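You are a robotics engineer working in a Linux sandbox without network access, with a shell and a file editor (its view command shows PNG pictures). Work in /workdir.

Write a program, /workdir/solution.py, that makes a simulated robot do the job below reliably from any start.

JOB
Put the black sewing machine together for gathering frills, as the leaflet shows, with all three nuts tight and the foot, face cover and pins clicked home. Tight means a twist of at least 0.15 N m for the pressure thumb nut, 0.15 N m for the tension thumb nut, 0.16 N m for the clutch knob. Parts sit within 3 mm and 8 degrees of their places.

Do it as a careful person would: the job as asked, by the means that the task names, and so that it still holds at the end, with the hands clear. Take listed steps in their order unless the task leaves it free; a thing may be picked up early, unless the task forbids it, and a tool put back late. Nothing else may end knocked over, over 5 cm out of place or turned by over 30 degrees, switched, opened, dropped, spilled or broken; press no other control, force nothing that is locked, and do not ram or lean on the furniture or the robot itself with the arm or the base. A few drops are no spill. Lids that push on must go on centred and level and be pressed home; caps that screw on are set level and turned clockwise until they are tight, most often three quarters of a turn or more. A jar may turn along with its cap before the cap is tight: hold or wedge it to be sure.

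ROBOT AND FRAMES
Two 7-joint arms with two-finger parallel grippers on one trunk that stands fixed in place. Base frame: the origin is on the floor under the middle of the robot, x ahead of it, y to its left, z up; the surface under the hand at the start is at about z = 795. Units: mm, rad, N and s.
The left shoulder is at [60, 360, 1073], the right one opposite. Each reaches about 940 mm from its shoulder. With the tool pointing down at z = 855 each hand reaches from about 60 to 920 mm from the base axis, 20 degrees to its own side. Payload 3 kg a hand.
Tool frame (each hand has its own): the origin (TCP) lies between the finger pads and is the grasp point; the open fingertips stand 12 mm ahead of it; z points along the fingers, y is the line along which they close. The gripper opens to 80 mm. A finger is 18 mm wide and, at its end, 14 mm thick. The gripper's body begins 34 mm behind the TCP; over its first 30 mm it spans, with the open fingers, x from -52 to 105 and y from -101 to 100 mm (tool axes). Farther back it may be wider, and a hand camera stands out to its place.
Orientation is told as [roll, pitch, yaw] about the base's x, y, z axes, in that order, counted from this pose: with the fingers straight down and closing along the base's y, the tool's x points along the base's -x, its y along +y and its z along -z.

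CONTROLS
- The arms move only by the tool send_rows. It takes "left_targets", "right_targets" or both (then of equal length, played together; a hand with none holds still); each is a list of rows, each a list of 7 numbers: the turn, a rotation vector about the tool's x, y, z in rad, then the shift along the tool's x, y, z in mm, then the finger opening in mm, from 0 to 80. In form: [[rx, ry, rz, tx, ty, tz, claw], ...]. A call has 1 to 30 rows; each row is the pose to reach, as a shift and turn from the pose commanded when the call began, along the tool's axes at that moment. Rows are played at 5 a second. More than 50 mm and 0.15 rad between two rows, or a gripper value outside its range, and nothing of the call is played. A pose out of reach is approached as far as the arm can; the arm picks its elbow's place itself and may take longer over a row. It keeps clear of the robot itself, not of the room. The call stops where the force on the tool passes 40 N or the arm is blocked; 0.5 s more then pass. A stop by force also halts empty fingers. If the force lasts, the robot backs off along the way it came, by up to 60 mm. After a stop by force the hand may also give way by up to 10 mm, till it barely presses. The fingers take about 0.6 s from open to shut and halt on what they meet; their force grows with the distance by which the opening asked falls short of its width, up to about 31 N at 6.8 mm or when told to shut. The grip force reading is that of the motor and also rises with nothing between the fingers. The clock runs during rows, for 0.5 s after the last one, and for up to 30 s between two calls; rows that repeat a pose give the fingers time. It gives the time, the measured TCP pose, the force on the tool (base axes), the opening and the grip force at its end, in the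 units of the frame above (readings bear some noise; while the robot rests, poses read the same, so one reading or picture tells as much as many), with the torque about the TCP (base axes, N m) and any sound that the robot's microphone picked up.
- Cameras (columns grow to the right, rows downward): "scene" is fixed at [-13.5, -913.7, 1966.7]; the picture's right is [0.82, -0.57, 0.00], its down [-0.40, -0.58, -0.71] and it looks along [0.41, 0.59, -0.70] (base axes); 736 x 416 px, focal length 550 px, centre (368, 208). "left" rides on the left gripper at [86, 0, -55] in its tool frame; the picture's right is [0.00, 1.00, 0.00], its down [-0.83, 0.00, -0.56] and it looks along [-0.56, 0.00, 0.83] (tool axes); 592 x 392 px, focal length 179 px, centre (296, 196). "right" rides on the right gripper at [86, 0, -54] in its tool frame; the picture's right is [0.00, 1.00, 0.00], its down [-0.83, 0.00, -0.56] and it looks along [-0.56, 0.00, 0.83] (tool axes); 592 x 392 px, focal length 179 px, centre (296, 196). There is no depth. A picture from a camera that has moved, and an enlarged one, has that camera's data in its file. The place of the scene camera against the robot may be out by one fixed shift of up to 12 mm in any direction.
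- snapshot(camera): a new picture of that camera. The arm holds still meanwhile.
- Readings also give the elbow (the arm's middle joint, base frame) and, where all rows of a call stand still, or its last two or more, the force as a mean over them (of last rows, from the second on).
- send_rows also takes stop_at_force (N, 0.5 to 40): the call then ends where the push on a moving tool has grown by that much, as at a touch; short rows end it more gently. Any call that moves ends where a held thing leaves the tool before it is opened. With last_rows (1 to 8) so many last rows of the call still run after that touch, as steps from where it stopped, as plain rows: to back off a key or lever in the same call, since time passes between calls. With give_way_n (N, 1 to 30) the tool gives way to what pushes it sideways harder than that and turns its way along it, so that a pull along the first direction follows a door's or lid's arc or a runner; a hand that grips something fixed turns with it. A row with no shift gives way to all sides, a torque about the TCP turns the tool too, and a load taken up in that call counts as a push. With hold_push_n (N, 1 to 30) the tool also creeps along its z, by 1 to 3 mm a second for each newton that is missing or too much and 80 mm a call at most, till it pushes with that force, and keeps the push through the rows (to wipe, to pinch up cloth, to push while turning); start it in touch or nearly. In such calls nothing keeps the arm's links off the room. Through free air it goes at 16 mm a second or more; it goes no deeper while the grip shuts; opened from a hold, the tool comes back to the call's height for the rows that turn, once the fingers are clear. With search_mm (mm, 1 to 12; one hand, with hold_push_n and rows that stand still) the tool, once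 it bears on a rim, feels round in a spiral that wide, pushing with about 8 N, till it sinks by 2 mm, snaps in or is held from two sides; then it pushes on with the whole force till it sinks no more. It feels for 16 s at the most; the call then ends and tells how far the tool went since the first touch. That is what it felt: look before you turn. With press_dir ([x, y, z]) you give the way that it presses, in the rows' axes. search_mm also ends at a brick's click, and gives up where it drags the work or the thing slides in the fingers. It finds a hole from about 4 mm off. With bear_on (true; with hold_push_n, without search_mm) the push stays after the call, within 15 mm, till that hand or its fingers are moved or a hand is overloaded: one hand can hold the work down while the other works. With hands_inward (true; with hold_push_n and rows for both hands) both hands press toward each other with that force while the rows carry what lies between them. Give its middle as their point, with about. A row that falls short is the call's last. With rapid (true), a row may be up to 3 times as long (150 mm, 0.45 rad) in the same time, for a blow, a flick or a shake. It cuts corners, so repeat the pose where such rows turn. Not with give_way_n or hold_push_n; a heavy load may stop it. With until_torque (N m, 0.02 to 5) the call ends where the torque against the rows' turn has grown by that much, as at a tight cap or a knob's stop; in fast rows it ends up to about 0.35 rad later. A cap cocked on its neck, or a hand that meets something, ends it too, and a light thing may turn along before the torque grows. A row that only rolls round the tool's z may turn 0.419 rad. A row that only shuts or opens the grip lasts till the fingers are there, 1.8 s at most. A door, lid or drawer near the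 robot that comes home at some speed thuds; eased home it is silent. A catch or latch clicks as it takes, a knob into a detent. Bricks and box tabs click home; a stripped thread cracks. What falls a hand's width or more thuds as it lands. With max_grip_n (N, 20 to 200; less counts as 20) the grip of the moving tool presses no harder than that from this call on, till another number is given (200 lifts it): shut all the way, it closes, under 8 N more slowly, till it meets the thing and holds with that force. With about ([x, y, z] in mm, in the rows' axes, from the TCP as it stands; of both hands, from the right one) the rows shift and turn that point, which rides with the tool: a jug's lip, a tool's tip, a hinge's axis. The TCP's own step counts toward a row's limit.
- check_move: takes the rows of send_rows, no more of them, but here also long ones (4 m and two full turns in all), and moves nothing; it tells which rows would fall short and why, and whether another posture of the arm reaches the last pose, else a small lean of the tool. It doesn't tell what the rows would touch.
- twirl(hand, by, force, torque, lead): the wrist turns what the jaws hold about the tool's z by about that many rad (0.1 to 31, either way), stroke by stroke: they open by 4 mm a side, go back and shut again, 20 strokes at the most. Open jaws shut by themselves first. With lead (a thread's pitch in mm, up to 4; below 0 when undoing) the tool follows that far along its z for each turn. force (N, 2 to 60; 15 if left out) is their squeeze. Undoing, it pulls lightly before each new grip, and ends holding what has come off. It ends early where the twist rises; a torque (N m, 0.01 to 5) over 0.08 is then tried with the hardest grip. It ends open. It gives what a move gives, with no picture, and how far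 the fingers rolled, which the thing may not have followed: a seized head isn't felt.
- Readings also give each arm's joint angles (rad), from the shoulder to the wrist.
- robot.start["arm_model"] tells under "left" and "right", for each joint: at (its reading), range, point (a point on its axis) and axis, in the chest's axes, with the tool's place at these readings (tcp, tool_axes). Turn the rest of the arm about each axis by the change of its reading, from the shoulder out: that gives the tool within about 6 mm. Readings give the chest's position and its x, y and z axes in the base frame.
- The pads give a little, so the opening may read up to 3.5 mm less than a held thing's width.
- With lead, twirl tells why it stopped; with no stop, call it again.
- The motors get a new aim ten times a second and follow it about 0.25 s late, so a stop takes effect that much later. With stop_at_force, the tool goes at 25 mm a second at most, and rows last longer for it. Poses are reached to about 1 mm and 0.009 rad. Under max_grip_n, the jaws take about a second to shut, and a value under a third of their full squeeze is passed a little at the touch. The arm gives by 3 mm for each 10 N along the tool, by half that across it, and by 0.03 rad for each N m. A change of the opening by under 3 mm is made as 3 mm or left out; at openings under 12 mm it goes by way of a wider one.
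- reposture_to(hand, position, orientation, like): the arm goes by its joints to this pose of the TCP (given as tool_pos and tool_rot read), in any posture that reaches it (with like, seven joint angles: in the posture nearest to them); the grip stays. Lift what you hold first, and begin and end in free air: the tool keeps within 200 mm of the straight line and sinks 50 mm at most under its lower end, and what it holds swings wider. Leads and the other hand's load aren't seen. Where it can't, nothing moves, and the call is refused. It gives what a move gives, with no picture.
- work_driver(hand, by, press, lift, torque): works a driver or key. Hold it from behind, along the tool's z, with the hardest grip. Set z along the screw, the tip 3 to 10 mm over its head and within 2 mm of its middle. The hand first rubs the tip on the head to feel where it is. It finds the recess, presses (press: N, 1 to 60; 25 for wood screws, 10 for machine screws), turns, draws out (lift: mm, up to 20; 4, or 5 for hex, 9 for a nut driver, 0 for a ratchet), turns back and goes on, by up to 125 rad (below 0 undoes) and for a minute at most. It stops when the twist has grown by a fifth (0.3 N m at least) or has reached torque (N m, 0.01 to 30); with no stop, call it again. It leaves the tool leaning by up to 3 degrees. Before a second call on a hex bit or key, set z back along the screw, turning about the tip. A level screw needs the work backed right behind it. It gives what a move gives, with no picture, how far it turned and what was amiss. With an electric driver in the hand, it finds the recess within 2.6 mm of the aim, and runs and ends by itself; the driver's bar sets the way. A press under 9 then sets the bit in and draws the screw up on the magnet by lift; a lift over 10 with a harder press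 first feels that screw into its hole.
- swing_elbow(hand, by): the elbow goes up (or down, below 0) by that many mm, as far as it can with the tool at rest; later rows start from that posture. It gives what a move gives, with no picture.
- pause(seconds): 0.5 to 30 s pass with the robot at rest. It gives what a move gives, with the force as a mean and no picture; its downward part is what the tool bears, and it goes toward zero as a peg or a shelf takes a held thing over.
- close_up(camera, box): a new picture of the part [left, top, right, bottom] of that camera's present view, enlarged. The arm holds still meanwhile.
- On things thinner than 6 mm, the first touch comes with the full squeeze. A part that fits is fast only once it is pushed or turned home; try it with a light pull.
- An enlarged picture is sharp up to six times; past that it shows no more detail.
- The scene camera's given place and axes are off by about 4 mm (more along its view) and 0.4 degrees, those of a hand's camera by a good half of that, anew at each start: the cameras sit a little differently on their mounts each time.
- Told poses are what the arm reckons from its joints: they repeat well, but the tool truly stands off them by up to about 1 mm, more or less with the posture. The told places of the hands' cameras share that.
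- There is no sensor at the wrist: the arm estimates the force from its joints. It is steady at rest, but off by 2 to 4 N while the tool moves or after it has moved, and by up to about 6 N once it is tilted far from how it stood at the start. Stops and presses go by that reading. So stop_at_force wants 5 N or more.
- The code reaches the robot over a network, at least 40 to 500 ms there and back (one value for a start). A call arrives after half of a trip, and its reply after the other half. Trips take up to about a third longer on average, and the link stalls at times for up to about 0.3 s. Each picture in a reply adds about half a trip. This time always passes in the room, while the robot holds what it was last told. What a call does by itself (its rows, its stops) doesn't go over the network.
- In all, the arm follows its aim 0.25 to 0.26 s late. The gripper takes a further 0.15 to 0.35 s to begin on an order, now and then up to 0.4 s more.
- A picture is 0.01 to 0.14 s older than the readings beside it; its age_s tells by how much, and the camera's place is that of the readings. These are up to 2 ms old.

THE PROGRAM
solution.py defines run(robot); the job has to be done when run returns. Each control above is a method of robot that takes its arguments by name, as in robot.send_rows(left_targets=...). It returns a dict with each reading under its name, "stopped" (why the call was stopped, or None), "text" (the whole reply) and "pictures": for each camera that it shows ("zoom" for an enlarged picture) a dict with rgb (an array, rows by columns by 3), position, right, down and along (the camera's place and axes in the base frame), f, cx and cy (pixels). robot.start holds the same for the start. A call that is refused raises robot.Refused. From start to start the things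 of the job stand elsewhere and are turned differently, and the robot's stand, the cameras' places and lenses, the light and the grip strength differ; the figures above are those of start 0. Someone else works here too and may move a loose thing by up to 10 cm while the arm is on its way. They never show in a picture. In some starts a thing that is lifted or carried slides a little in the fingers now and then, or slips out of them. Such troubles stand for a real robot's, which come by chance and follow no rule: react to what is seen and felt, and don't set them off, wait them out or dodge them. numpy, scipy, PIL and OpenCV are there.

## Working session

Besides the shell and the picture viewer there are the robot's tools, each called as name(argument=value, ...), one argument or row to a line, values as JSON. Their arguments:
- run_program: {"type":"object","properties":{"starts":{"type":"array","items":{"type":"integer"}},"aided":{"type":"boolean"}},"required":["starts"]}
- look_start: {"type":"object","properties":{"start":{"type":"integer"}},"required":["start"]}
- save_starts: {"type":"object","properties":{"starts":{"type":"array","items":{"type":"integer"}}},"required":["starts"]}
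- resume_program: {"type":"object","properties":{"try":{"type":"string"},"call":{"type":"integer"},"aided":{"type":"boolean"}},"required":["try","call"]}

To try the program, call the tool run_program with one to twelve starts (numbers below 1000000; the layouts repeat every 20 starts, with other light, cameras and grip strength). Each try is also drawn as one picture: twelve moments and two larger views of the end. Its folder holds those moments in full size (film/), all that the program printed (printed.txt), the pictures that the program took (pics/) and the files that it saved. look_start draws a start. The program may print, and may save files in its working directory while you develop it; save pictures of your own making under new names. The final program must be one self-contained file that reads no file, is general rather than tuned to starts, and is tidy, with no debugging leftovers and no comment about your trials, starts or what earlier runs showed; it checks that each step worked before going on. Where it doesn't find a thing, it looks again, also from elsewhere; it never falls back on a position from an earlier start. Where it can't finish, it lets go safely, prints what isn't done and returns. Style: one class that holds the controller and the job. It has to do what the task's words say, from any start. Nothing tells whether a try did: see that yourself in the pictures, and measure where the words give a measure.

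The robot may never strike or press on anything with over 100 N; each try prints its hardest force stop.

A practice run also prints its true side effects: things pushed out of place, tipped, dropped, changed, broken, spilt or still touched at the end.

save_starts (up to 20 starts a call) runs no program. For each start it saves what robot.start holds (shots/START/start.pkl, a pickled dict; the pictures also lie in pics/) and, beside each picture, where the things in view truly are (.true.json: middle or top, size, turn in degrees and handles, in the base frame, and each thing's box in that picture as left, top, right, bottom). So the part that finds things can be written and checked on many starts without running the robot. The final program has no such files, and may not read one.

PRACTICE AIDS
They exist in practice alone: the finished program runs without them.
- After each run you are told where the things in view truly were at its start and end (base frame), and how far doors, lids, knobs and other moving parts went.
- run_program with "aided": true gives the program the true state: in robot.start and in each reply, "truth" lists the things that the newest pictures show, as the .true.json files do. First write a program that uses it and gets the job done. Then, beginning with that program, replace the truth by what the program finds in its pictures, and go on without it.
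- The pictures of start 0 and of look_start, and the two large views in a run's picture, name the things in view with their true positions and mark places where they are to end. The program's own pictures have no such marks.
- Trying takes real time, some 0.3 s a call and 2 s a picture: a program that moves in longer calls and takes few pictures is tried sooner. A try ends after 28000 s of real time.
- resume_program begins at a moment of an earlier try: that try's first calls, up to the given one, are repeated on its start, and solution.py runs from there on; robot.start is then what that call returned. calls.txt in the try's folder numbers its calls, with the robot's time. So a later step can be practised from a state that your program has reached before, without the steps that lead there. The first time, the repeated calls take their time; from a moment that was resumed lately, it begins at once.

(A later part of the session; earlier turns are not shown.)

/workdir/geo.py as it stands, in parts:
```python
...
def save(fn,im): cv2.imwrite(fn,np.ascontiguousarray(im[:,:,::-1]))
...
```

run_program(
  starts=[315,316,317,318,319,320,321,322,323,324,325],
  aided=false,
)

```text
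start 315: the program ran to its end; ended at 2089 s after 849 calls; force stops 0; side effects: sm clutch on the floor; picture: runs/037_start315/film.png
truly, at the start (base frame, mm): bobbin case middle [551.0, 309.0, 745.0], turned 106.0 degrees; wound bobbin middle [260.0, 314.0, 746.0], turned 13.0 degrees; bobbin cover plate middle [286.0, 403.0, 747.0], turned -108.0 degrees; long spring middle [219.0, 125.0, 749.0], turned 75.0 degrees; tension disc middle [412.0, 504.0, 758.0], turned -95.0 degrees; tension disc middle [407.0, 449.0, 758.0], turned -95.0 degrees; short spring middle [292.0, 63.0, 746.0], turned -147.0 degrees; spoked hand wheel middle [401.0, -352.0, 754.0], turned -131.0 degrees; clutch washer middle [402.0, 394.0, 758.0], turned -95.0 degrees; spool felt middle [472.0, 498.0, 758.0], turned -95.0 degrees; cotton reel middle [547.0, -351.0, 761.0], turned -58.0 degrees; spool felt middle [467.0, 444.0, 758.0], turned -95.0 degrees; cotton reel middle [571.0, -207.0, 761.0], turned -162.0 degrees; gathering foot middle [302.0, 252.0, 756.0], turned -81.0 degrees; face cover middle [664.0, 222.0, 751.0], turned -7.0 degrees; pressure thumb nut middle [236.0, -44.0, 748.0], turned 113.0 degrees
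truly, at the end (base frame, mm): bobbin case middle [440.0, 209.0, 783.0], turned 106.0 degrees; wound bobbin middle [441.0, 208.0, 788.0], turned 132.0 degrees; bobbin cover plate middle [440.0, 209.0, 803.0], turned 90.0 degrees; long spring middle [440.0, 144.0, 1013.0], turned 75.0 degrees; tension disc middle [407.0, 143.0, 917.0], turned -90.0 degrees; tension disc middle [403.0, 143.0, 917.0], turned 90.0 degrees; short spring middle [395.0, 143.0, 917.0], turned 90.0 degrees; spoked hand wheel middle [440.0, -129.0, 945.0], turned 0.0 degrees; clutch washer middle [440.0, -145.0, 945.0], turned 180.0 degrees; spool felt middle [472.0, 498.0, 758.0], turned -95.0 degrees; cotton reel middle [547.0, -351.0, 761.0], turned -58.0 degrees; spool felt middle [467.0, 444.0, 758.0], turned -95.0 degrees; cotton reel middle [571.0, -207.0, 761.0], turned -162.0 degrees; gathering foot middle [432.0, 149.0, 819.0], turned -90.0 degrees; face cover middle [440.0, 174.0, 933.0], turned 5.0 degrees; pressure thumb nut middle [440.0, 145.0, 1031.0], turned 97.0 degrees
knob - it slipped out of the fingers
Giving up: the knob was not found
Not done: knob, pin 1, pin 2, felt 1, felt 2, reel 1, reel 2

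start 316: the program ran to its end; ended at 1914 s after 817 calls; force stops 1, the hardest at 40 N; side effects: none; picture: runs/037_start316/film.png
truly, at the start (base frame, mm): bobbin case middle [554.0, 428.0, 745.0], turned 84.0 degrees; wound bobbin middle [456.0, 427.0, 746.0], turned 99.0 degrees; bobbin cover plate middle [475.0, 292.0, 747.0], turned -93.0 degrees; long spring middle [475.0, 26.0, 749.0], turned -54.0 degrees; tension disc middle [719.0, 473.0, 758.0], turned -115.0 degrees; tension disc middle [696.0, 423.0, 758.0], turned -115.0 degrees; short spring middle [424.0, 228.0, 746.0], turned 151.0 degrees; spoked hand wheel middle [523.0, -390.0, 754.0], turned -41.0 degrees; clutch washer middle [673.0, 373.0, 758.0], turned -115.0 degrees; spool felt middle [773.0, 449.0, 758.0], turned -115.0 degrees; cotton reel middle [681.0, -293.0, 761.0], turned -170.0 degrees; spool felt middle [750.0, 399.0, 758.0], turned -115.0 degrees; cotton reel middle [494.0, -166.0, 761.0], turned 152.0 degrees; gathering foot middle [495.0, 168.0, 756.0], turned -75.0 degrees; face cover middle [571.0, 539.0, 751.0], turned 102.0 degrees; pressure thumb nut middle [550.0, 346.0, 748.0], turned 117.0 degrees
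truly, at the end (base frame, mm): bobbin case middle [640.0, 209.0, 783.0], turned -81.0 degrees; wound bobbin middle [639.0, 208.0, 788.0], turned 100.0 degrees; bobbin cover plate middle [641.0, 208.0, 803.0], turned -90.0 degrees; long spring middle [641.0, 145.0, 1013.0], turned -38.0 degrees; tension disc middle [603.0, 143.0, 917.0], turned 90.0 degrees; tension disc middle [607.0, 143.0, 917.0], turned -90.0 degrees; spoked hand wheel middle [640.0, -129.0, 946.0], turned -180.0 degrees; clutch washer middle [640.0, -145.0, 945.0], turned 0.0 degrees; spool felt middle [639.0, -13.0, 997.0], turned -145.0 degrees; cotton reel middle [640.0, 54.0, 1020.0], turned -164.0 degrees; spool felt middle [640.0, 54.0, 997.0], turned 6.0 degrees; cotton reel middle [641.0, -13.0, 1020.0], turned 122.0 degrees; gathering foot middle [632.0, 149.0, 819.0], turned -90.0 degrees; face cover middle [640.0, 174.0, 933.0], turned 0.0 degrees; pressure thumb nut middle [640.0, 145.0, 1031.0], turned 159.0 degrees; tension thumb nut middle [583.0, 143.0, 918.0], turned 90.0 degrees
plate - it slipped out of the fingers
short_spring - it slipped out of the fingers
knob - it slipped out of the fingers
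reel 1 - this is the lighter reel
The machine is put together.

start 317: the program ran to its end; ended at 1917 s after 799 calls; force stops 0; side effects: none; picture: runs/037_start317/film.png
truly, at the start (base frame, mm): bobbin case middle [547.0, 465.0, 745.0], turned -142.0 degrees; wound bobbin middle [352.0, 375.0, 746.0], turned -99.0 degrees; bobbin cover plate middle [400.0, 534.0, 747.0], turned 95.0 degrees; long spring middle [459.0, 266.0, 749.0], turned -47.0 degrees; tension disc middle [710.0, 498.0, 758.0], turned -70.0 degrees; tension disc middle [729.0, 446.0, 758.0], turned -70.0 degrees; short spring middle [390.0, 356.0, 746.0], turned -116.0 degrees; spoked hand wheel middle [454.0, -192.0, 754.0], turned 129.0 degrees; clutch washer middle [748.0, 394.0, 758.0], turned -70.0 degrees; spool felt middle [767.0, 518.0, 758.0], turned -70.0 degrees; cotton reel middle [634.0, -214.0, 761.0], turned -172.0 degrees; spool felt middle [785.0, 466.0, 758.0], turned -70.0 degrees; cotton reel middle [709.0, -78.0, 761.0], turned 134.0 degrees; gathering foot middle [384.0, 232.0, 756.0], turned -60.0 degrees; face cover middle [518.0, 632.0, 751.0], turned 42.0 degrees; pressure thumb nut middle [436.0, 217.0, 748.0], turned -143.0 degrees
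truly, at the end (base frame, mm): bobbin case middle [590.0, 359.0, 783.0], turned -171.0 degrees; wound bobbin middle [591.0, 359.0, 788.0], turned 21.0 degrees; bobbin cover plate middle [591.0, 358.0, 803.0], turned 90.0 degrees; long spring middle [590.0, 295.0, 1013.0], turned -45.0 degrees; tension disc middle [553.0, 293.0, 917.0], turned -90.0 degrees; spoked hand wheel middle [590.0, 21.0, 945.0], turned -180.0 degrees; clutch washer middle [590.0, 5.0, 945.0], turned 0.0 degrees; spool felt middle [590.0, 138.0, 997.0], turned -160.0 degrees; cotton reel middle [590.0, 205.0, 1020.0], turned -172.0 degrees; spool felt middle [591.0, 204.0, 997.0], turned 18.0 degrees; cotton reel middle [589.0, 138.0, 1020.0], turned 43.0 degrees; gathering foot middle [583.0, 299.0, 819.0], turned -90.0 degrees; face cover middle [590.0, 324.0, 933.0], turned -179.0 degrees; pressure thumb nut middle [590.0, 295.0, 1031.0], turned -165.0 degrees; tension thumb nut middle [533.0, 293.0, 918.0], turned -90.0 degrees; clutch knob middle [590.0, -7.0, 946.0], turned 180.0 degrees
The machine is put together.

start 318: the program ran to its end; ended at 2293 s after 842 calls; force stops 4, the hardest at 44 N; side effects: none; picture: runs/037_start318/film.png
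truly, at the start (base frame, mm): bobbin case middle [504.0, 458.0, 745.0], turned -88.0 degrees; wound bobbin middle [420.0, 380.0, 746.0], turned 116.0 degrees; bobbin cover plate middle [516.0, 290.0, 747.0], turned 99.0 degrees; long spring middle [828.0, 19.0, 749.0], turned 66.0 degrees; tension disc middle [626.0, 354.0, 758.0], turned -88.0 degrees; tension disc middle [628.0, 299.0, 758.0], turned -88.0 degrees; short spring middle [525.0, -97.0, 746.0], turned 50.0 degrees; spoked hand wheel middle [529.0, -452.0, 754.0], turned -8.0 degrees; clutch washer middle [630.0, 244.0, 758.0], turned -88.0 degrees; spool felt middle [686.0, 357.0, 758.0], turned -88.0 degrees; cotton reel middle [459.0, -269.0, 761.0], turned 146.0 degrees; spool felt middle [688.0, 302.0, 758.0], turned -88.0 degrees; cotton reel middle [705.0, -462.0, 761.0], turned 79.0 degrees; gathering foot middle [499.0, 52.0, 756.0], turned -92.0 degrees; face cover middle [659.0, 471.0, 751.0], turned -173.0 degrees; pressure thumb nut middle [623.0, -292.0, 748.0], turned -95.0 degrees
truly, at the end (base frame, mm): bobbin case middle [640.0, 109.0, 783.0], turned -178.0 degrees; wound bobbin middle [641.0, 109.0, 788.0], turned -155.0 degrees; bobbin cover plate middle [641.0, 109.0, 803.0], turned 90.0 degrees; tension disc middle [603.0, 43.0, 917.0], turned -90.0 degrees; tension disc middle [607.0, 43.0, 917.0], turned -90.0 degrees; short spring middle [595.0, 43.0, 917.0], turned 90.0 degrees; spoked hand wheel middle [640.0, -229.0, 946.0], turned 180.0 degrees; clutch washer middle [640.0, -245.0, 945.0], turned 0.0 degrees; spool felt middle [640.0, -114.0, 997.0], turned -148.0 degrees; cotton reel middle [641.0, -46.0, 1020.0], turned 146.0 degrees; spool felt middle [640.0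, -46.0, 997.0], turned -178.0 degrees; cotton reel middle [641.0, -113.0, 1020.0], turned 80.0 degrees; gathering foot middle [632.0, 48.0, 819.0], turned -90.0 degrees; face cover middle [640.0, 74.0, 933.0], turned 81.0 degrees; pressure thumb nut middle [640.0, 45.0, 1031.0], turned 160.0 degrees; tension thumb nut middle [583.0, 43.0, 918.0], turned 90.0 degrees
wheel - the right hand fell short
wheel - it slipped out of the fingers
wheel - the right arm was stopped on its way
wheel - the right arm was stopped on its way
wheel - the right arm was stopped on its way
The machine is put together.

start 319: the program ran to its end; ended at 2009 s after 836 calls; force stops 0; side effects: none; picture: runs/037_start319/film.png
truly, at the start (base frame, mm): bobbin case middle [884.0, 402.0, 745.0], turned -133.0 degrees; wound bobbin middle [585.0, 420.0, 746.0], turned -82.0 degrees; bobbin cover plate middle [451.0, 290.0, 747.0], turned -99.0 degrees; long spring middle [506.0, 398.0, 749.0], turned 155.0 degrees; tension disc middle [658.0, 477.0, 758.0], turned -83.0 degrees; tension disc middle [665.0, 422.0, 758.0], turned -83.0 degrees; short spring middle [480.0, 177.0, 746.0], turned 169.0 degrees; spoked hand wheel middle [561.0, -293.0, 754.0], turned 142.0 degrees; clutch washer middle [672.0, 368.0, 758.0], turned -83.0 degrees; spool felt middle [717.0, 485.0, 758.0], turned -83.0 degrees; cotton reel middle [836.0, 22.0, 761.0], turned -34.0 degrees; spool felt middle [724.0, 430.0, 758.0], turned -83.0 degrees; cotton reel middle [502.0, -84.0, 761.0], turned 19.0 degrees; gathering foot middle [430.0, 112.0, 756.0], turned -57.0 degrees; face cover middle [479.0, 509.0, 751.0], turned -93.0 degrees; pressure thumb nut middle [804.0,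 -172.0, 748.0], turned -126.0 degrees
truly, at the end (base frame, mm): bobbin case middle [640.0, 209.0, 783.0], turned 132.0 degrees; wound bobbin middle [640.0, 209.0, 788.0], turned 144.0 degrees; bobbin cover plate middle [641.0, 210.0, 803.0], turned -90.0 degrees; tension disc middle [603.0, 143.0, 917.0], turned 90.0 degrees; tension disc middle [607.0, 143.0, 917.0], turned 90.0 degrees; short spring middle [595.0, 143.0, 917.0], turned -90.0 degrees; spoked hand wheel middle [640.0, -129.0, 946.0], turned 180.0 degrees; clutch washer middle [640.0, -145.0, 945.0], turned -180.0 degrees; spool felt middle [640.0, -12.0, 997.0], turned -143.0 degrees; cotton reel middle [641.0, 53.0, 1020.0], turned -19.0 degrees; spool felt middle [640.0, 54.0, 997.0], turned -173.0 degrees; cotton reel middle [640.0, -13.0, 1020.0], turned 19.0 degrees; gathering foot middle [632.0, 149.0, 819.0], turned -90.0 degrees; face cover middle [640.0, 174.0, 933.0], turned -1.0 degrees; pressure thumb nut middle [640.0, 145.0, 1031.0], turned 101.0 degrees; tension thumb nut middle [583.0, 143.0, 918.0], turned -90.0 degrees
wheel - it is not where it was
wheel - it slipped out of the fingers
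reel 1 - this is the lighter reel
The machine is put together.

start 320: the program ran to its end; ended at 1887 s after 706 calls; force stops 0; side effects: none; picture: runs/037_start320/film.png
truly, at the start (base frame, mm): bobbin case middle [321.0, 368.0, 745.0], turned 137.0 degrees; wound bobbin middle [806.0, 244.0, 746.0], turned -155.0 degrees; bobbin cover plate middle [397.0, 456.0, 747.0], turned 64.0 degrees; tension disc middle [572.0, 473.0, 758.0], turned -58.0 degrees; tension disc middle [601.0, 426.0, 758.0], turned -58.0 degrees; short spring middle [575.0, -246.0, 746.0], turned 179.0 degrees; spoked hand wheel middle [459.0, -256.0, 754.0], turned -177.0 degrees; clutch washer middle [630.0, 379.0, 758.0], turned -58.0 degrees; spool felt middle [623.0, 504.0, 758.0], turned -58.0 degrees; cotton reel middle [633.0, -201.0, 761.0], turned -52.0 degrees; spool felt middle [652.0, 458.0, 758.0], turned -58.0 degrees; cotton reel middle [783.0, -57.0, 761.0], turned 154.0 degrees; gathering foot middle [351.0, 225.0, 756.0], turned -128.0 degrees; face cover middle [443.0, 362.0, 751.0], turned -9.0 degrees; pressure thumb nut middle [564.0, -192.0, 748.0], turned 31.0 degrees; tension thumb nut middle [340.0, -86.0, 746.0], turned -176.0 degrees
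truly, at the end (base frame, mm): bobbin case middle [540.0, 209.0, 783.0], turned 91.0 degrees; bobbin cover plate middle [541.0, 209.0, 803.0], turned 90.0 degrees; long spring middle [541.0, 145.0, 1013.0], turned -89.0 degrees; tension disc middle [507.0, 143.0, 917.0], turned 90.0 degrees; tension disc middle [503.0, 143.0, 917.0], turned 90.0 degrees; spoked hand wheel middle [540.0, -129.0, 946.0], turned -180.0 degrees; clutch washer middle [630.0, 380.0, 758.0], turned -58.0 degrees; spool felt middle [623.0, 506.0, 758.0], turned -58.0 degrees; cotton reel middle [633.0, -201.0, 761.0], turned -52.0 degrees; spool felt middle [653.0, 459.0, 758.0], turned -69.0 degrees; cotton reel middle [783.0, -57.0, 761.0], turned 154.0 degrees; gathering foot middle [532.0, 149.0, 819.0], turned -90.0 degrees; face cover middle [612.0, 411.0, 759.0], turned -93.0 degrees; pressure thumb nut middle [540.0, 145.0, 1031.0], turned -105.0 degrees; tension thumb nut middle [483.0, 143.0, 918.0], turned 90.0 degrees; clutch knob middle [422.0, -389.0, 749.0], turned -22.0 degrees
case - it is not where it was
washer - it is not where it was
Giving up: the washer was not found
Not done: washer, knob, pin 1, pin 2, felt 1, felt 2, reel 1, reel 2

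start 321: the program ran to its end; ended at 2038 s after 924 calls; force stops 0; side effects: none; picture: runs/037_start321/film.png
truly, at the start (base frame, mm): bobbin case middle [651.0, 410.0, 745.0], turned 163.0 degrees; wound bobbin middle [532.0, 616.0, 746.0], turned 83.0 degrees; bobbin cover plate middle [421.0, 395.0, 747.0], turned 164.0 degrees; long spring middle [350.0, 384.0, 749.0], turned -145.0 degrees; tension disc middle [520.0, 510.0, 758.0], turned -90.0 degrees; tension disc middle [520.0, 455.0, 758.0], turned -90.0 degrees; short spring middle [367.0, -128.0, 746.0], turned -159.0 degrees; spoked hand wheel middle [341.0, -241.0, 754.0], turned -98.0 degrees; clutch washer middle [520.0, 400.0, 758.0], turned -90.0 degrees; spool felt middle [580.0, 510.0, 758.0], turned -90.0 degrees; cotton reel middle [462.0, -141.0, 761.0], turned 115.0 degrees; spool felt middle [580.0, 455.0, 758.0], turned -90.0 degrees; cotton reel middle [468.0, -386.0, 761.0], turned 90.0 degrees; gathering foot middle [292.0, 235.0, 756.0], turned -109.0 degrees; face cover middle [354.0, 523.0, 751.0], turned 124.0 degrees; pressure thumb nut middle [340.0, 116.0, 748.0], turned 26.0 degrees
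truly, at the end (base frame, mm): bobbin case middle [489.0, 259.0, 783.0], turned -151.0 degrees; wound bobbin middle [490.0, 258.0, 788.0], turned 72.0 degrees; bobbin cover plate middle [491.0, 258.0, 803.0], turned -90.0 degrees; long spring middle [489.0, 195.0, 1013.0], turned 154.0 degrees; tension disc middle [457.0, 193.0, 917.0], turned -90.0 degrees; tension disc middle [453.0, 193.0, 917.0], turned 90.0 degrees; short spring middle [445.0, 193.0, 917.0], turned -90.0 degrees; spoked hand wheel middle [490.0, -79.0, 946.0], turned 0.0 degrees; clutch washer middle [490.0, -95.0, 945.0], turned 180.0 degrees; spool felt middle [490.0, 38.0, 997.0], turned -169.0 degrees; cotton reel middle [491.0, 105.0, 1020.0], turned -101.0 degrees; spool felt middle [490.0, 104.0, 997.0], turned -180.0 degrees; cotton reel middle [491.0, 38.0, 1020.0], turned 90.0 degrees; gathering foot middle [482.0, 199.0, 819.0], turned -90.0 degrees; face cover middle [490.0, 224.0, 933.0], turned 0.0 degrees; pressure thumb nut middle [490.0, 195.0, 1031.0], turned -170.0 degrees
wheel - it slipped out of the fingers
reel 1 - it has been moved
reel 1 - it slipped out of the fingers
The machine is put together.

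start 322: the program ran to its end; ended at 2042 s after 906 calls; force stops 1, the hardest at 40 N; side effects: none; picture: runs/037_start322/film.png
truly, at the start (base frame, mm): bobbin case middle [389.0, 562.0, 745.0], turned 135.0 degrees; wound bobbin middle [449.0, 673.0, 746.0], turned -177.0 degrees; bobbin cover plate middle [367.0, 436.0, 747.0], turned -67.0 degrees; long spring middle [492.0, -101.0, 749.0], turned 47.0 degrees; tension disc middle [625.0, 559.0, 758.0], turned -57.0 degrees; tension disc middle [655.0, 513.0, 758.0], turned -57.0 degrees; short spring middle [437.0, -98.0, 746.0], turned -66.0 degrees; spoked hand wheel middle [580.0, -342.0, 754.0], turned 145.0 degrees; clutch washer middle [685.0, 467.0, 758.0], turned -57.0 degrees; spool felt middle [675.0, 592.0, 758.0], turned -57.0 degrees; cotton reel middle [345.0, 24.0, 761.0], turned 85.0 degrees; spool felt middle [705.0, 545.0, 758.0], turned -57.0 degrees; cotton reel middle [663.0, -85.0, 761.0], turned 96.0 degrees; gathering foot middle [363.0, 367.0, 756.0], turned -86.0 degrees; face cover middle [473.0, 497.0, 751.0], turned -77.0 degrees; pressure thumb nut middle [299.0, 311.0, 748.0], turned 10.0 degrees
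truly, at the end (base frame, mm): bobbin case middle [540.0, 309.0, 783.0], turned 0.0 degrees; wound bobbin middle [541.0, 309.0, 788.0], turned 93.0 degrees; bobbin cover plate middle [540.0, 308.0, 803.0], turned -90.0 degrees; long spring middle [539.0, 245.0, 1013.0], turned 16.0 degrees; tension disc middle [507.0, 243.0, 917.0], turned -90.0 degrees; tension disc middle [503.0, 243.0, 917.0], turned 90.0 degrees; short spring middle [495.0, 243.0, 917.0], turned 90.0 degrees; spoked hand wheel middle [540.0, -29.0, 946.0], turned 180.0 degrees; clutch washer middle [540.0, -45.0, 945.0], turned 0.0 degrees; spool felt middle [541.0, 153.0, 997.0], turned -177.0 degrees; cotton reel middle [540.0, 154.0, 1020.0], turned 86.0 degrees; spool felt middle [541.0, 87.0, 997.0], turned -177.0 degrees; cotton reel middle [540.0, 86.0, 1020.0], turned -4.0 degrees; gathering foot middle [532.0, 249.0, 819.0], turned -90.0 degrees; face cover middle [540.0, 274.0, 933.0], turned -180.0 degrees; pressure thumb nut middle [540.0, 245.0, 1031.0], turned -131.0 degrees
reel 2 - it slipped out of the fingers
The machine is put together.

start 323: the program ran to its end; ended at 2244 s after 899 calls; force stops 0; side effects: none; picture: runs/037_start323/film.png
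truly, at the start (base frame, mm): bobbin case middle [640.0, 398.0, 745.0], turned 59.0 degrees; bobbin cover plate middle [491.0, 225.0, 747.0], turned 97.0 degrees; long spring middle [446.0, -93.0, 749.0], turned -61.0 degrees; tension disc middle [758.0, 330.0, 758.0], turned -106.0 degrees; tension disc middle [743.0, 277.0, 758.0], turned -106.0 degrees; short spring middle [520.0, -325.0, 746.0], turned 92.0 degrees; spoked hand wheel middle [514.0, -523.0, 754.0], turned -104.0 degrees; clutch washer middle [727.0, 224.0, 758.0], turned -106.0 degrees; spool felt middle [816.0, 313.0, 758.0], turned -106.0 degrees; cotton reel middle [826.0, -105.0, 761.0], turned -154.0 degrees; spool felt middle [800.0, 260.0, 758.0], turned -106.0 degrees; cotton reel middle [666.0, -501.0, 761.0], turned -28.0 degrees; gathering foot middle [461.0, 41.0, 756.0], turned -118.0 degrees; face cover middle [562.0, 398.0, 751.0], turned 81.0 degrees; pressure thumb nut middle [463.0, 150.0, 748.0], turned 141.0 degrees; tension thumb nut middle [470.0, -360.0, 746.0], turned -20.0 degrees
truly, at the end (base frame, mm): bobbin case middle [640.0, 60.0, 783.0], turned 89.0 degrees; bobbin cover plate middle [640.0, 59.0, 803.0], turned 90.0 degrees; long spring middle [640.0, -5.0, 1013.0], turned -90.0 degrees; tension disc middle [607.0, -7.0, 917.0], turned -90.0 degrees; tension disc middle [603.0, -7.0, 917.0], turned -90.0 degrees; short spring middle [595.0, -7.0, 917.0], turned 90.0 degrees; spoked hand wheel middle [640.0, -279.0, 945.0], turned -180.0 degrees; clutch washer middle [640.0, -295.0, 945.0], turned 0.0 degrees; spool felt middle [640.0, -96.0, 997.0], turned 163.0 degrees; cotton reel middle [639.0, -96.0, 1020.0], turned 26.0 degrees; spool felt middle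 [640.0, -163.0, 997.0], turned 16.0 degrees; cotton reel middle [640.0, -163.0, 1020.0], turned -28.0 degrees; gathering foot middle [632.0, -1.0, 819.0], turned -90.0 degrees; face cover middle [640.0, 24.0, 933.0], turned 85.0 degrees; pressure thumb nut middle [640.0, -5.0, 1031.0], turned -149.0 degrees; tension thumb nut middle [583.0, -7.0, 918.0], turned -90.0 degrees
bobbin - it is not where it was
cover - it slipped out of the fingers
tension_nut - it slipped out of the fingers
reel 1 - this is the lighter reel
The machine is put together.

start 324: the program ran to its end; ended at 2025 s after 802 calls; force stops 0; side effects: none; picture: runs/037_start324/film.png
truly, at the start (base frame, mm): bobbin case middle [456.0, 176.0, 745.0], turned 128.0 degrees; wound bobbin middle [492.0, 123.0, 746.0], turned -124.0 degrees; bobbin cover plate middle [580.0, 282.0, 747.0], turned -131.0 degrees; long spring middle [424.0, -119.0, 749.0], turned -85.0 degrees; tension disc middle [789.0, 368.0, 758.0], turned -118.0 degrees; tension disc middle [763.0, 319.0, 758.0], turned -118.0 degrees; short spring middle [518.0, 29.0, 746.0], turned -16.0 degrees; spoked hand wheel middle [641.0, -429.0, 754.0], turned 168.0 degrees; clutch washer middle [737.0, 271.0, 758.0], turned -118.0 degrees; spool felt middle [842.0, 339.0, 758.0], turned -118.0 degrees; cotton reel middle [567.0, -567.0, 761.0], turned -180.0 degrees; spool felt middle [816.0, 291.0, 758.0], turned -118.0 degrees; cotton reel middle [689.0, -279.0, 761.0], turned 117.0 degrees; gathering foot middle [456.0, 37.0, 756.0], turned -111.0 degrees; face cover middle [577.0, 388.0, 751.0], turned 18.0 degrees; pressure thumb nut middle [791.0, 88.0, 748.0], turned 100.0 degrees
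truly, at the end (base frame, mm): bobbin case middle [639.0, 109.0, 783.0], turned 52.0 degrees; wound bobbin middle [639.0, 109.0, 788.0], turned 131.0 degrees; bobbin cover plate middle [640.0, 109.0, 803.0], turned -90.0 degrees; long spring middle [640.0, 44.0, 1013.0], turned -88.0 degrees; tension disc middle [607.0, 43.0, 917.0], turned -90.0 degrees; tension disc middle [603.0, 43.0, 917.0], turned 90.0 degrees; short spring middle [595.0, 43.0, 917.0], turned 90.0 degrees; spoked hand wheel middle [640.0, -229.0, 945.0], turned 179.0 degrees; clutch washer middle [640.0, -245.0, 945.0], turned 180.0 degrees; spool felt middle [639.0, -113.0, 997.0], turned 2.0 degrees; cotton reel middle [640.0, -47.0, 1020.0], turned -180.0 degrees; spool felt middle [640.0, -46.0, 997.0], turned -178.0 degrees; cotton reel middle [640.0, -113.0, 1020.0], turned 25.0 degrees; gathering foot middle [632.0, 49.0, 819.0], turned -90.0 degrees; face cover middle [640.0, 74.0, 933.0], turned 179.0 degrees; pressure thumb nut middle [640.0, 45.0, 1031.0], turned 172.0 degrees
The machine is put together.

start 325: the program ran to its end; ended at 2192 s after 789 calls; force stops 0; side effects: none; picture: runs/037_start325/film.png
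truly, at the start (base frame, mm): bobbin case middle [696.0, 394.0, 745.0], turned -128.0 degrees; wound bobbin middle [423.0, 400.0, 746.0], turned -8.0 degrees; bobbin cover plate middle [805.0, -17.0, 747.0], turned -101.0 degrees; long spring middle [438.0, -44.0, 749.0], turned -152.0 degrees; tension disc middle [620.0, 299.0, 758.0], turned -73.0 degrees; tension disc middle [636.0, 246.0, 758.0], turned -73.0 degrees; short spring middle [453.0, -485.0, 746.0], turned 43.0 degrees; spoked hand wheel middle [578.0, -409.0, 754.0], turned -61.0 degrees; clutch washer middle [652.0, 194.0, 758.0], turned -73.0 degrees; spool felt middle [677.0, 317.0, 758.0], turned -73.0 degrees; cotton reel middle [520.0, -637.0, 761.0], turned 34.0 degrees; spool felt middle [693.0, 264.0, 758.0], turned -73.0 degrees; cotton reel middle [420.0, -328.0, 761.0], turned 65.0 degrees; gathering foot middle [414.0, 38.0, 756.0], turned -88.0 degrees; face cover middle [436.0, 253.0, 751.0], turned -107.0 degrees; pressure thumb nut middle [549.0, 162.0, 748.0], turned 76.0 degrees
truly, at the end (base frame, mm): bobbin case middle [590.0, 59.0, 783.0], turned -171.0 degrees; wound bobbin middle [590.0, 59.0, 788.0], turned -7.0 degrees; bobbin cover plate middle [591.0, 58.0, 803.0], turned -90.0 degrees; long spring middle [590.0, -6.0, 1013.0], turned -152.0 degrees; tension disc middle [557.0, -7.0, 917.0], turned 90.0 degrees; tension disc middle [553.0, -7.0, 917.0], turned 90.0 degrees; spoked hand wheel middle [590.0, -279.0, 946.0], turned 0.0 degrees; clutch washer middle [590.0, -295.0, 945.0], turned 0.0 degrees; spool felt middle [591.0, -163.0, 997.0], turned -163.0 degrees; cotton reel middle [591.0, -96.0, 1020.0], turned 34.0 degrees; spool felt middle [590.0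, -96.0, 997.0], turned -14.0 degrees; cotton reel middle [590.0, -162.0, 1020.0], turned 34.0 degrees; gathering foot middle [582.0, -1.0, 819.0], turned -90.0 degrees; face cover middle [590.0, 24.0, 933.0], turned -165.0 degrees; pressure thumb nut middle [590.0, -5.0, 1031.0], turned 142.0 degrees; tension thumb nut middle [533.0, -7.0, 918.0], turned 90.0 degrees
pin 1 - it slipped out of the fingers
reel 1 - this is the lighter reel
The machine is put together.
```

```bash
cd /workdir && cmp solution.py final_037.py && echo same; for s in 315 320; do echo == $s; cat runs/037_start$s/printed.txt; ls runs/037_start$s/pics | wc -l; done; ls runs/037_start320/pics | grep png | tail -70 | tr '\n' ' '; echo; tail -60 runs/037_start320/calls.txt | cut -c1-150; ls runs/037_start316 runs/037_start316/film
python3 - <<'E'
from PIL import Image
im=Image.open('runs/037_start316/film.png'); print(im.size)
E
```

```text
same
== 315
knob - it slipped out of the fingers
Giving up: the knob was not found
Not done: knob, pin 1, pin 2, felt 1, felt 2, reel 1, reel 2
362
== 320
case - it is not where it was
washer - it is not where it was
Giving up: the washer was not found
Not done: washer, knob, pin 1, pin 2, felt 1, felt 2, reel 1, reel 2
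366
656_zoom.png 657_zoom.png 659_zoom.png 660_zoom.png 661_zoom.png 662_zoom.png 663_zoom.png 665_zoom.png 666_zoom.png 667_zoom.png 668_zoom.png 670_zoom.png 671_zoom.png 672_zoom.png 673_zoom.png 675_zoom.png 676_zoom.png 678_zoom.png 679_zoom.png 680_zoom.png 682_zoom.png 684_zoom.png 685_zoom.png 687_zoom.png 688_zoom.png 692_zoom.png 694_zoom.png 695_zoom.png 697_zoom.png 699_zoom.png 700_zoom.png 701_zoom.png 704_zoom.png 705_zoom.png 707_zoom.png 708_zoom.png 710_zoom.png 712_zoom.png 713_zoom.png 715_zoom.png 716_zoom.png 719_zoom.png 720_zoom.png 721_zoom.png 723_zoom.png 724_zoom.png 725_zoom.png 726_zoom.png 728_zoom.png 729_zoom.png 730_zoom.png 733_zoom.png 734_zoom.png 738_zoom.png 740_zoom.png 741_zoom.png 743_zoom.png 745_zoom.png 748_zoom.png 751_zoom.png 754_zoom.png 757_zoom.png 759_zoom.png 761_zoom.png 762_zoom.png 764_zoom.png 767_zoom.png 768_zoom.png 770_zoom.png 771_zoom.png 
646 1707.6 s reposture_to
647 1708.0 s close_up
648 1712.5 s close_up
649 1720.0 s reposture_to
650 1720.5 s close_up
651 1724.8 s close_up
652 1728.0 s reposture_to
653 1730.8 s reposture_to
654 1731.3 s close_up
655 1735.8 s close_up
656 1737.0 s close_up
657 1740.0 s reposture_to
658 1740.5 s close_up
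659 1744.4 s close_up
660 1745.3 s close_up
661 1746.5 s close_up
662 1749.6 s reposture_to
663 1750.0 s close_up
664 1754.5 s close_up
665 1755.7 s close_up
666 1759.8 s reposture_to
667 1762.3 s reposture_to
668 1762.8 s close_up
669 1767.2 s close_up
670 1771.5 s reposture_to
671 1774.6 s reposture_to
672 1775.1 s close_up
673 1782.0 s reposture_to
674 1782.6 s close_up
675 1787.0 s close_up
676 1790.7 s reposture_to
677 1791.1 s close_up
678 1796.5 s reposture_to
679 1797.0 s close_up
680 1802.7 s reposture_to
681 1807.2 s reposture_to
682 1807.6 s close_up
683 1815.2 s reposture_to
684 1818.0 s reposture_to
685 1818.4 s close_up
686 1826.1 s reposture_to
687 1827.8 s reposture_to
688 1828.3 s close_up
689 1834.3 s reposture_to
690 1837.2 s reposture_to
691 1837.7 s close_up
692 1844.3 s reposture_to
693 1844.8 s close_up
694 1854.0 s reposture_to
695 1854.5 s close_up
696 1859.0 s close_up
697 1861.5 s reposture_to
698 1862.0 s close_up
699 1868.1 s reposture_to
700 1868.5 s close_up
701 1873.0 s close_up
702 1878.4 s reposture_to
703 1878.9 s close_up
704 1883.3 s close_up
705 1887.1 s reposture_to
runs/037_start316:
calls.txt
film
film.png
pics
printed.txt
solution.py

runs/037_start316/film:
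00_0s.png
01_57s.png
02_90s.png
03_168s.png
04_262s.png
05_414s.png
06_575s.png
07_798s.png
08_1000s.png
09_1302s.png
10_1597s.png
11_1914s.png
(1280, 1000)
```

View /workdir/runs/037_start320/film.png

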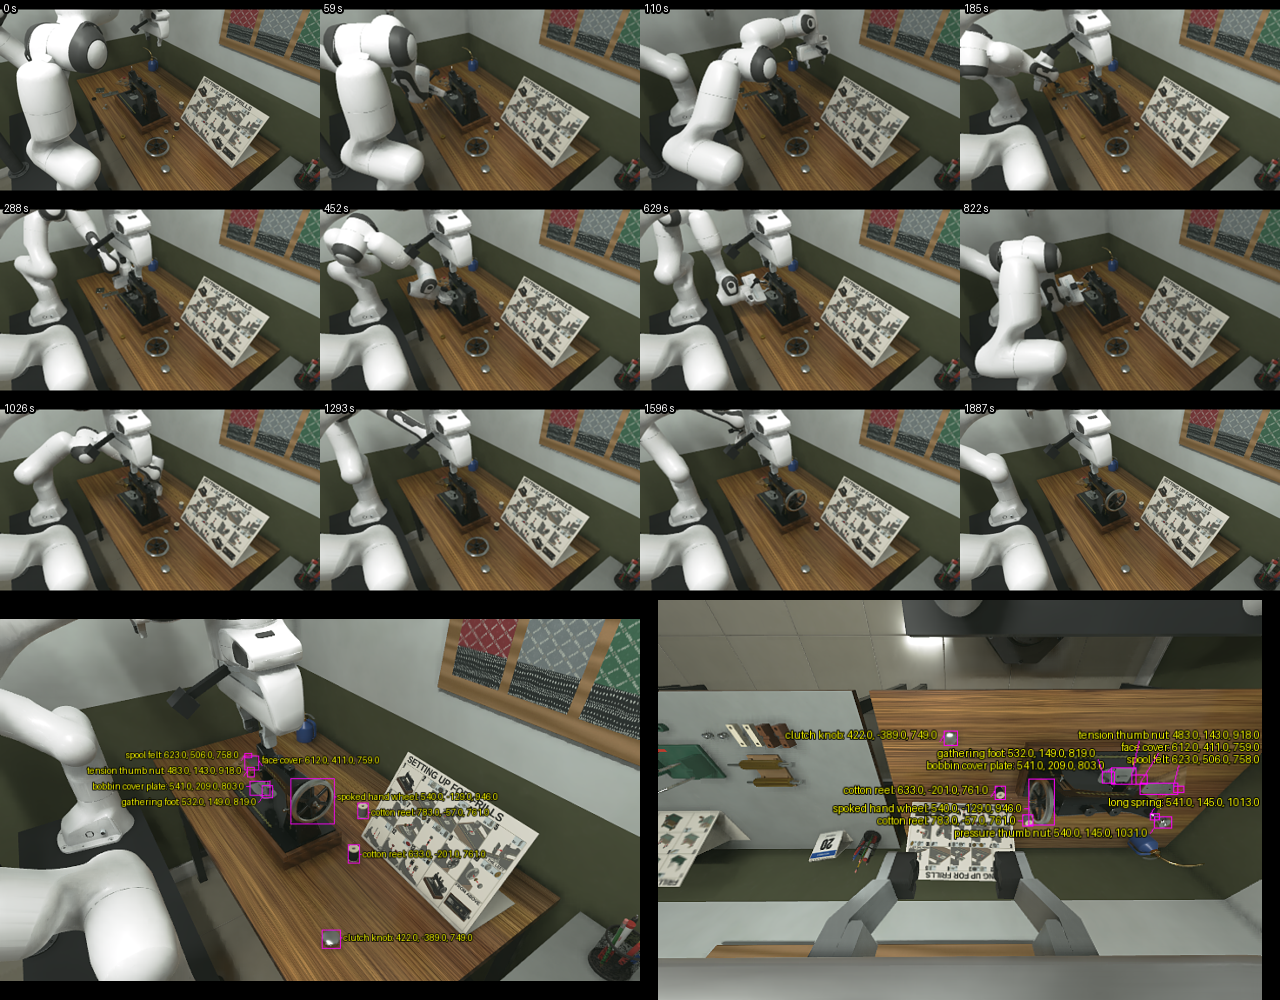

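View /workdir/runs/037_start315/film.png

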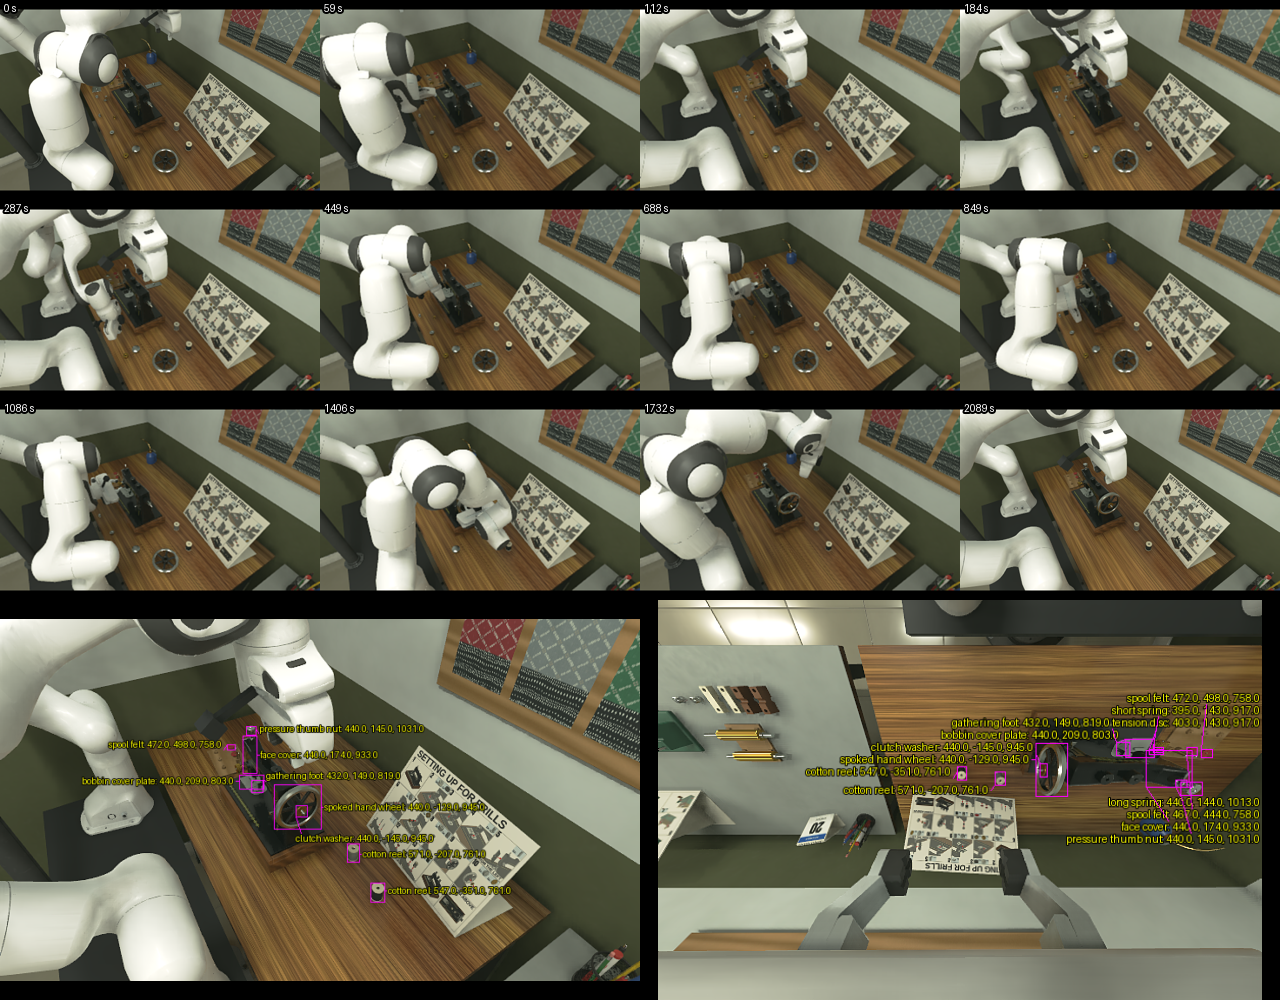

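```bash
cd /workdir && python3 - <<'E'
from PIL import Image, ImageDraw
ims=[]
for s in (316,317,318,319,321,322,323,324,325):
    im=Image.open(f'runs/037_start{s}/film.png').convert('RGB')
    import glob
    last=sorted(glob.glob(f'runs/037_start{s}/film/*.png'))[-1]
    a=Image.open(last).convert('RGB'); w,h=a.size
    a=a.crop((int(w*.2),int(h*.1),int(w*.8),int(h*.95))).resize((560,448))
    ImageDraw.Draw(a).text((5,5),str(s),fill='yellow'); ims.append(a)
M=Image.new('RGB',(1680,1344))
for i,a in enumerate(ims): M.paste(a,(i%3*560,i//3*448))
M.save('v/ends037.png')
E
awk '$2>930 && $2<1440' runs/037_start320/calls.txt | cut -c1-60 | awk '{printf "%s %s %s | ", $1,$2,$4}'; echo; grep -n "def .*cover" -A42 solution.py | head -130
```

```text
407 973.5 twirl | 408 988.0 twirl | 409 989.7 send_rows | 410 991.1 send_rows | 411 992.7 send_rows | 412 994.2 send_rows | 413 996.1 send_rows | 414 998.9 send_rows | 415 1001.7 reposture_to | 416 1004.8 reposture_to | 417 1007.4 reposture_to | 418 1011.0 reposture_to | 419 1012.5 reposture_to | 420 1014.0 send_rows | 421 1014.5 close_up | 422 1016.4 send_rows | 423 1017.7 send_rows | 424 1018.1 close_up | 425 1021.1 send_rows | 426 1022.2 send_rows | 427 1024.2 send_rows | 428 1025.7 send_rows | 429 1027.3 send_rows | 430 1029.3 send_rows | 431 1031.8 reposture_to | 432 1035.0 reposture_to | 433 1036.7 reposture_to | 434 1038.9 reposture_to | 435 1040.5 send_rows | 436 1041.6 send_rows | 437 1044.2 send_rows | 438 1048.2 send_rows | 439 1049.8 send_rows | 440 1051.3 send_rows | 441 1055.0 send_rows | 442 1056.5 send_rows | 443 1057.0 close_up | 444 1058.8 send_rows | 445 1060.6 send_rows | 446 1065.8 reposture_to | 447 1067.4 send_rows | 448 1067.8 close_up | 449 1070.3 send_rows | 450 1071.7 send_rows | 451 1072.2 close_up |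 452 1075.2 send_rows | 453 1076.3 send_rows | 454 1078.2 send_rows | 455 1080.0 send_rows | 456 1081.6 send_rows | 457 1083.5 send_rows | 458 1087.7 reposture_to | 459 1089.3 reposture_to | 460 1090.7 send_rows | 461 1091.8 send_rows | 462 1098.8 send_rows | 463 1100.6 send_rows | 464 1102.2 send_rows | 465 1104.8 send_rows | 466 1105.3 close_up | 467 1108.3 send_rows | 468 1111.0 reposture_to | 469 1114.7 reposture_to | 470 1116.3 reposture_to | 471 1116.8 close_up | 472 1118.4 send_rows | 473 1118.9 close_up | 474 1121.9 send_rows | 475 1123.1 send_rows | 476 1125.2 send_rows | 477 1127.2 send_rows | 478 1128.8 send_rows | 479 1130.7 send_rows | 480 1133.4 reposture_to | 481 1136.4 reposture_to | 482 1139.3 reposture_to | 483 1140.9 reposture_to | 484 1142.4 send_rows | 485 1143.5 send_rows | 486 1146.1 send_rows | 487 1150.2 send_rows | 488 1151.9 send_rows | 489 1153.6 send_rows | 490 1157.2 send_rows | 491 1159.3 send_rows | 492 1159.8 close_up | 493 1161.3 send_rows | 494 1163.6 send_rows | 495 1166.5 reposture_to | 496 1168.3 reposture_to | 497 1171.0 reposture_to | 498 1172.4 reposture_to | 499 1174.0 send_rows | 500 1174.4 close_up | 501 1176.2 send_rows | 502 1177.7 send_rows | 503 1178.1 close_up | 504 1181.1 send_rows | 505 1182.3 send_rows | 506 1184.3 send_rows | 507 1186.1 send_rows | 508 1187.6 send_rows | 509 1189.5 send_rows | 510 1192.7 reposture_to | 511 1194.0 reposture_to | 512 1195.4 send_rows | 513 1196.6 send_rows | 514 1199.6 send_rows | 515 1242.0 twirl | 516 1293.4 twirl | 517 1345.7 twirl | 518 1359.7 twirl | 519 1361.5 send_rows | 520 1363.0 send_rows | 521 1364.5 send_rows | 522 1366.3 send_rows | 523 1368.2 send_rows | 524 1370.1 send_rows | 525 1375.3 reposture_to | 526 1378.4 reposture_to | 527 1379.7 send_rows | 528 1380.2 close_up | 529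 1381.8 send_rows | 530 1383.1 send_rows | 531 1383.6 close_up | 532 1386.5 send_rows | 533 1387.7 send_rows | 534 1389.6 send_rows | 535 1391.5 send_rows | 536 1393.0 send_rows | 537 1395.0 send_rows | 538 1397.9 reposture_to | 539 1399.6 reposture_to | 540 1401.3 reposture_to | 541 1403.0 reposture_to | 542 1404.5 reposture_to | 543 1406.0 reposture_to | 544 1407.4 reposture_to | 545 1408.8 reposture_to | 546 1410.3 reposture_to | 547 1411.8 reposture_to | 548 1413.1 reposture_to | 549 1414.6 send_rows | 550 1415.7 send_rows | 551 1420.8 send_rows | 552 1438.7 send_rows | 
```

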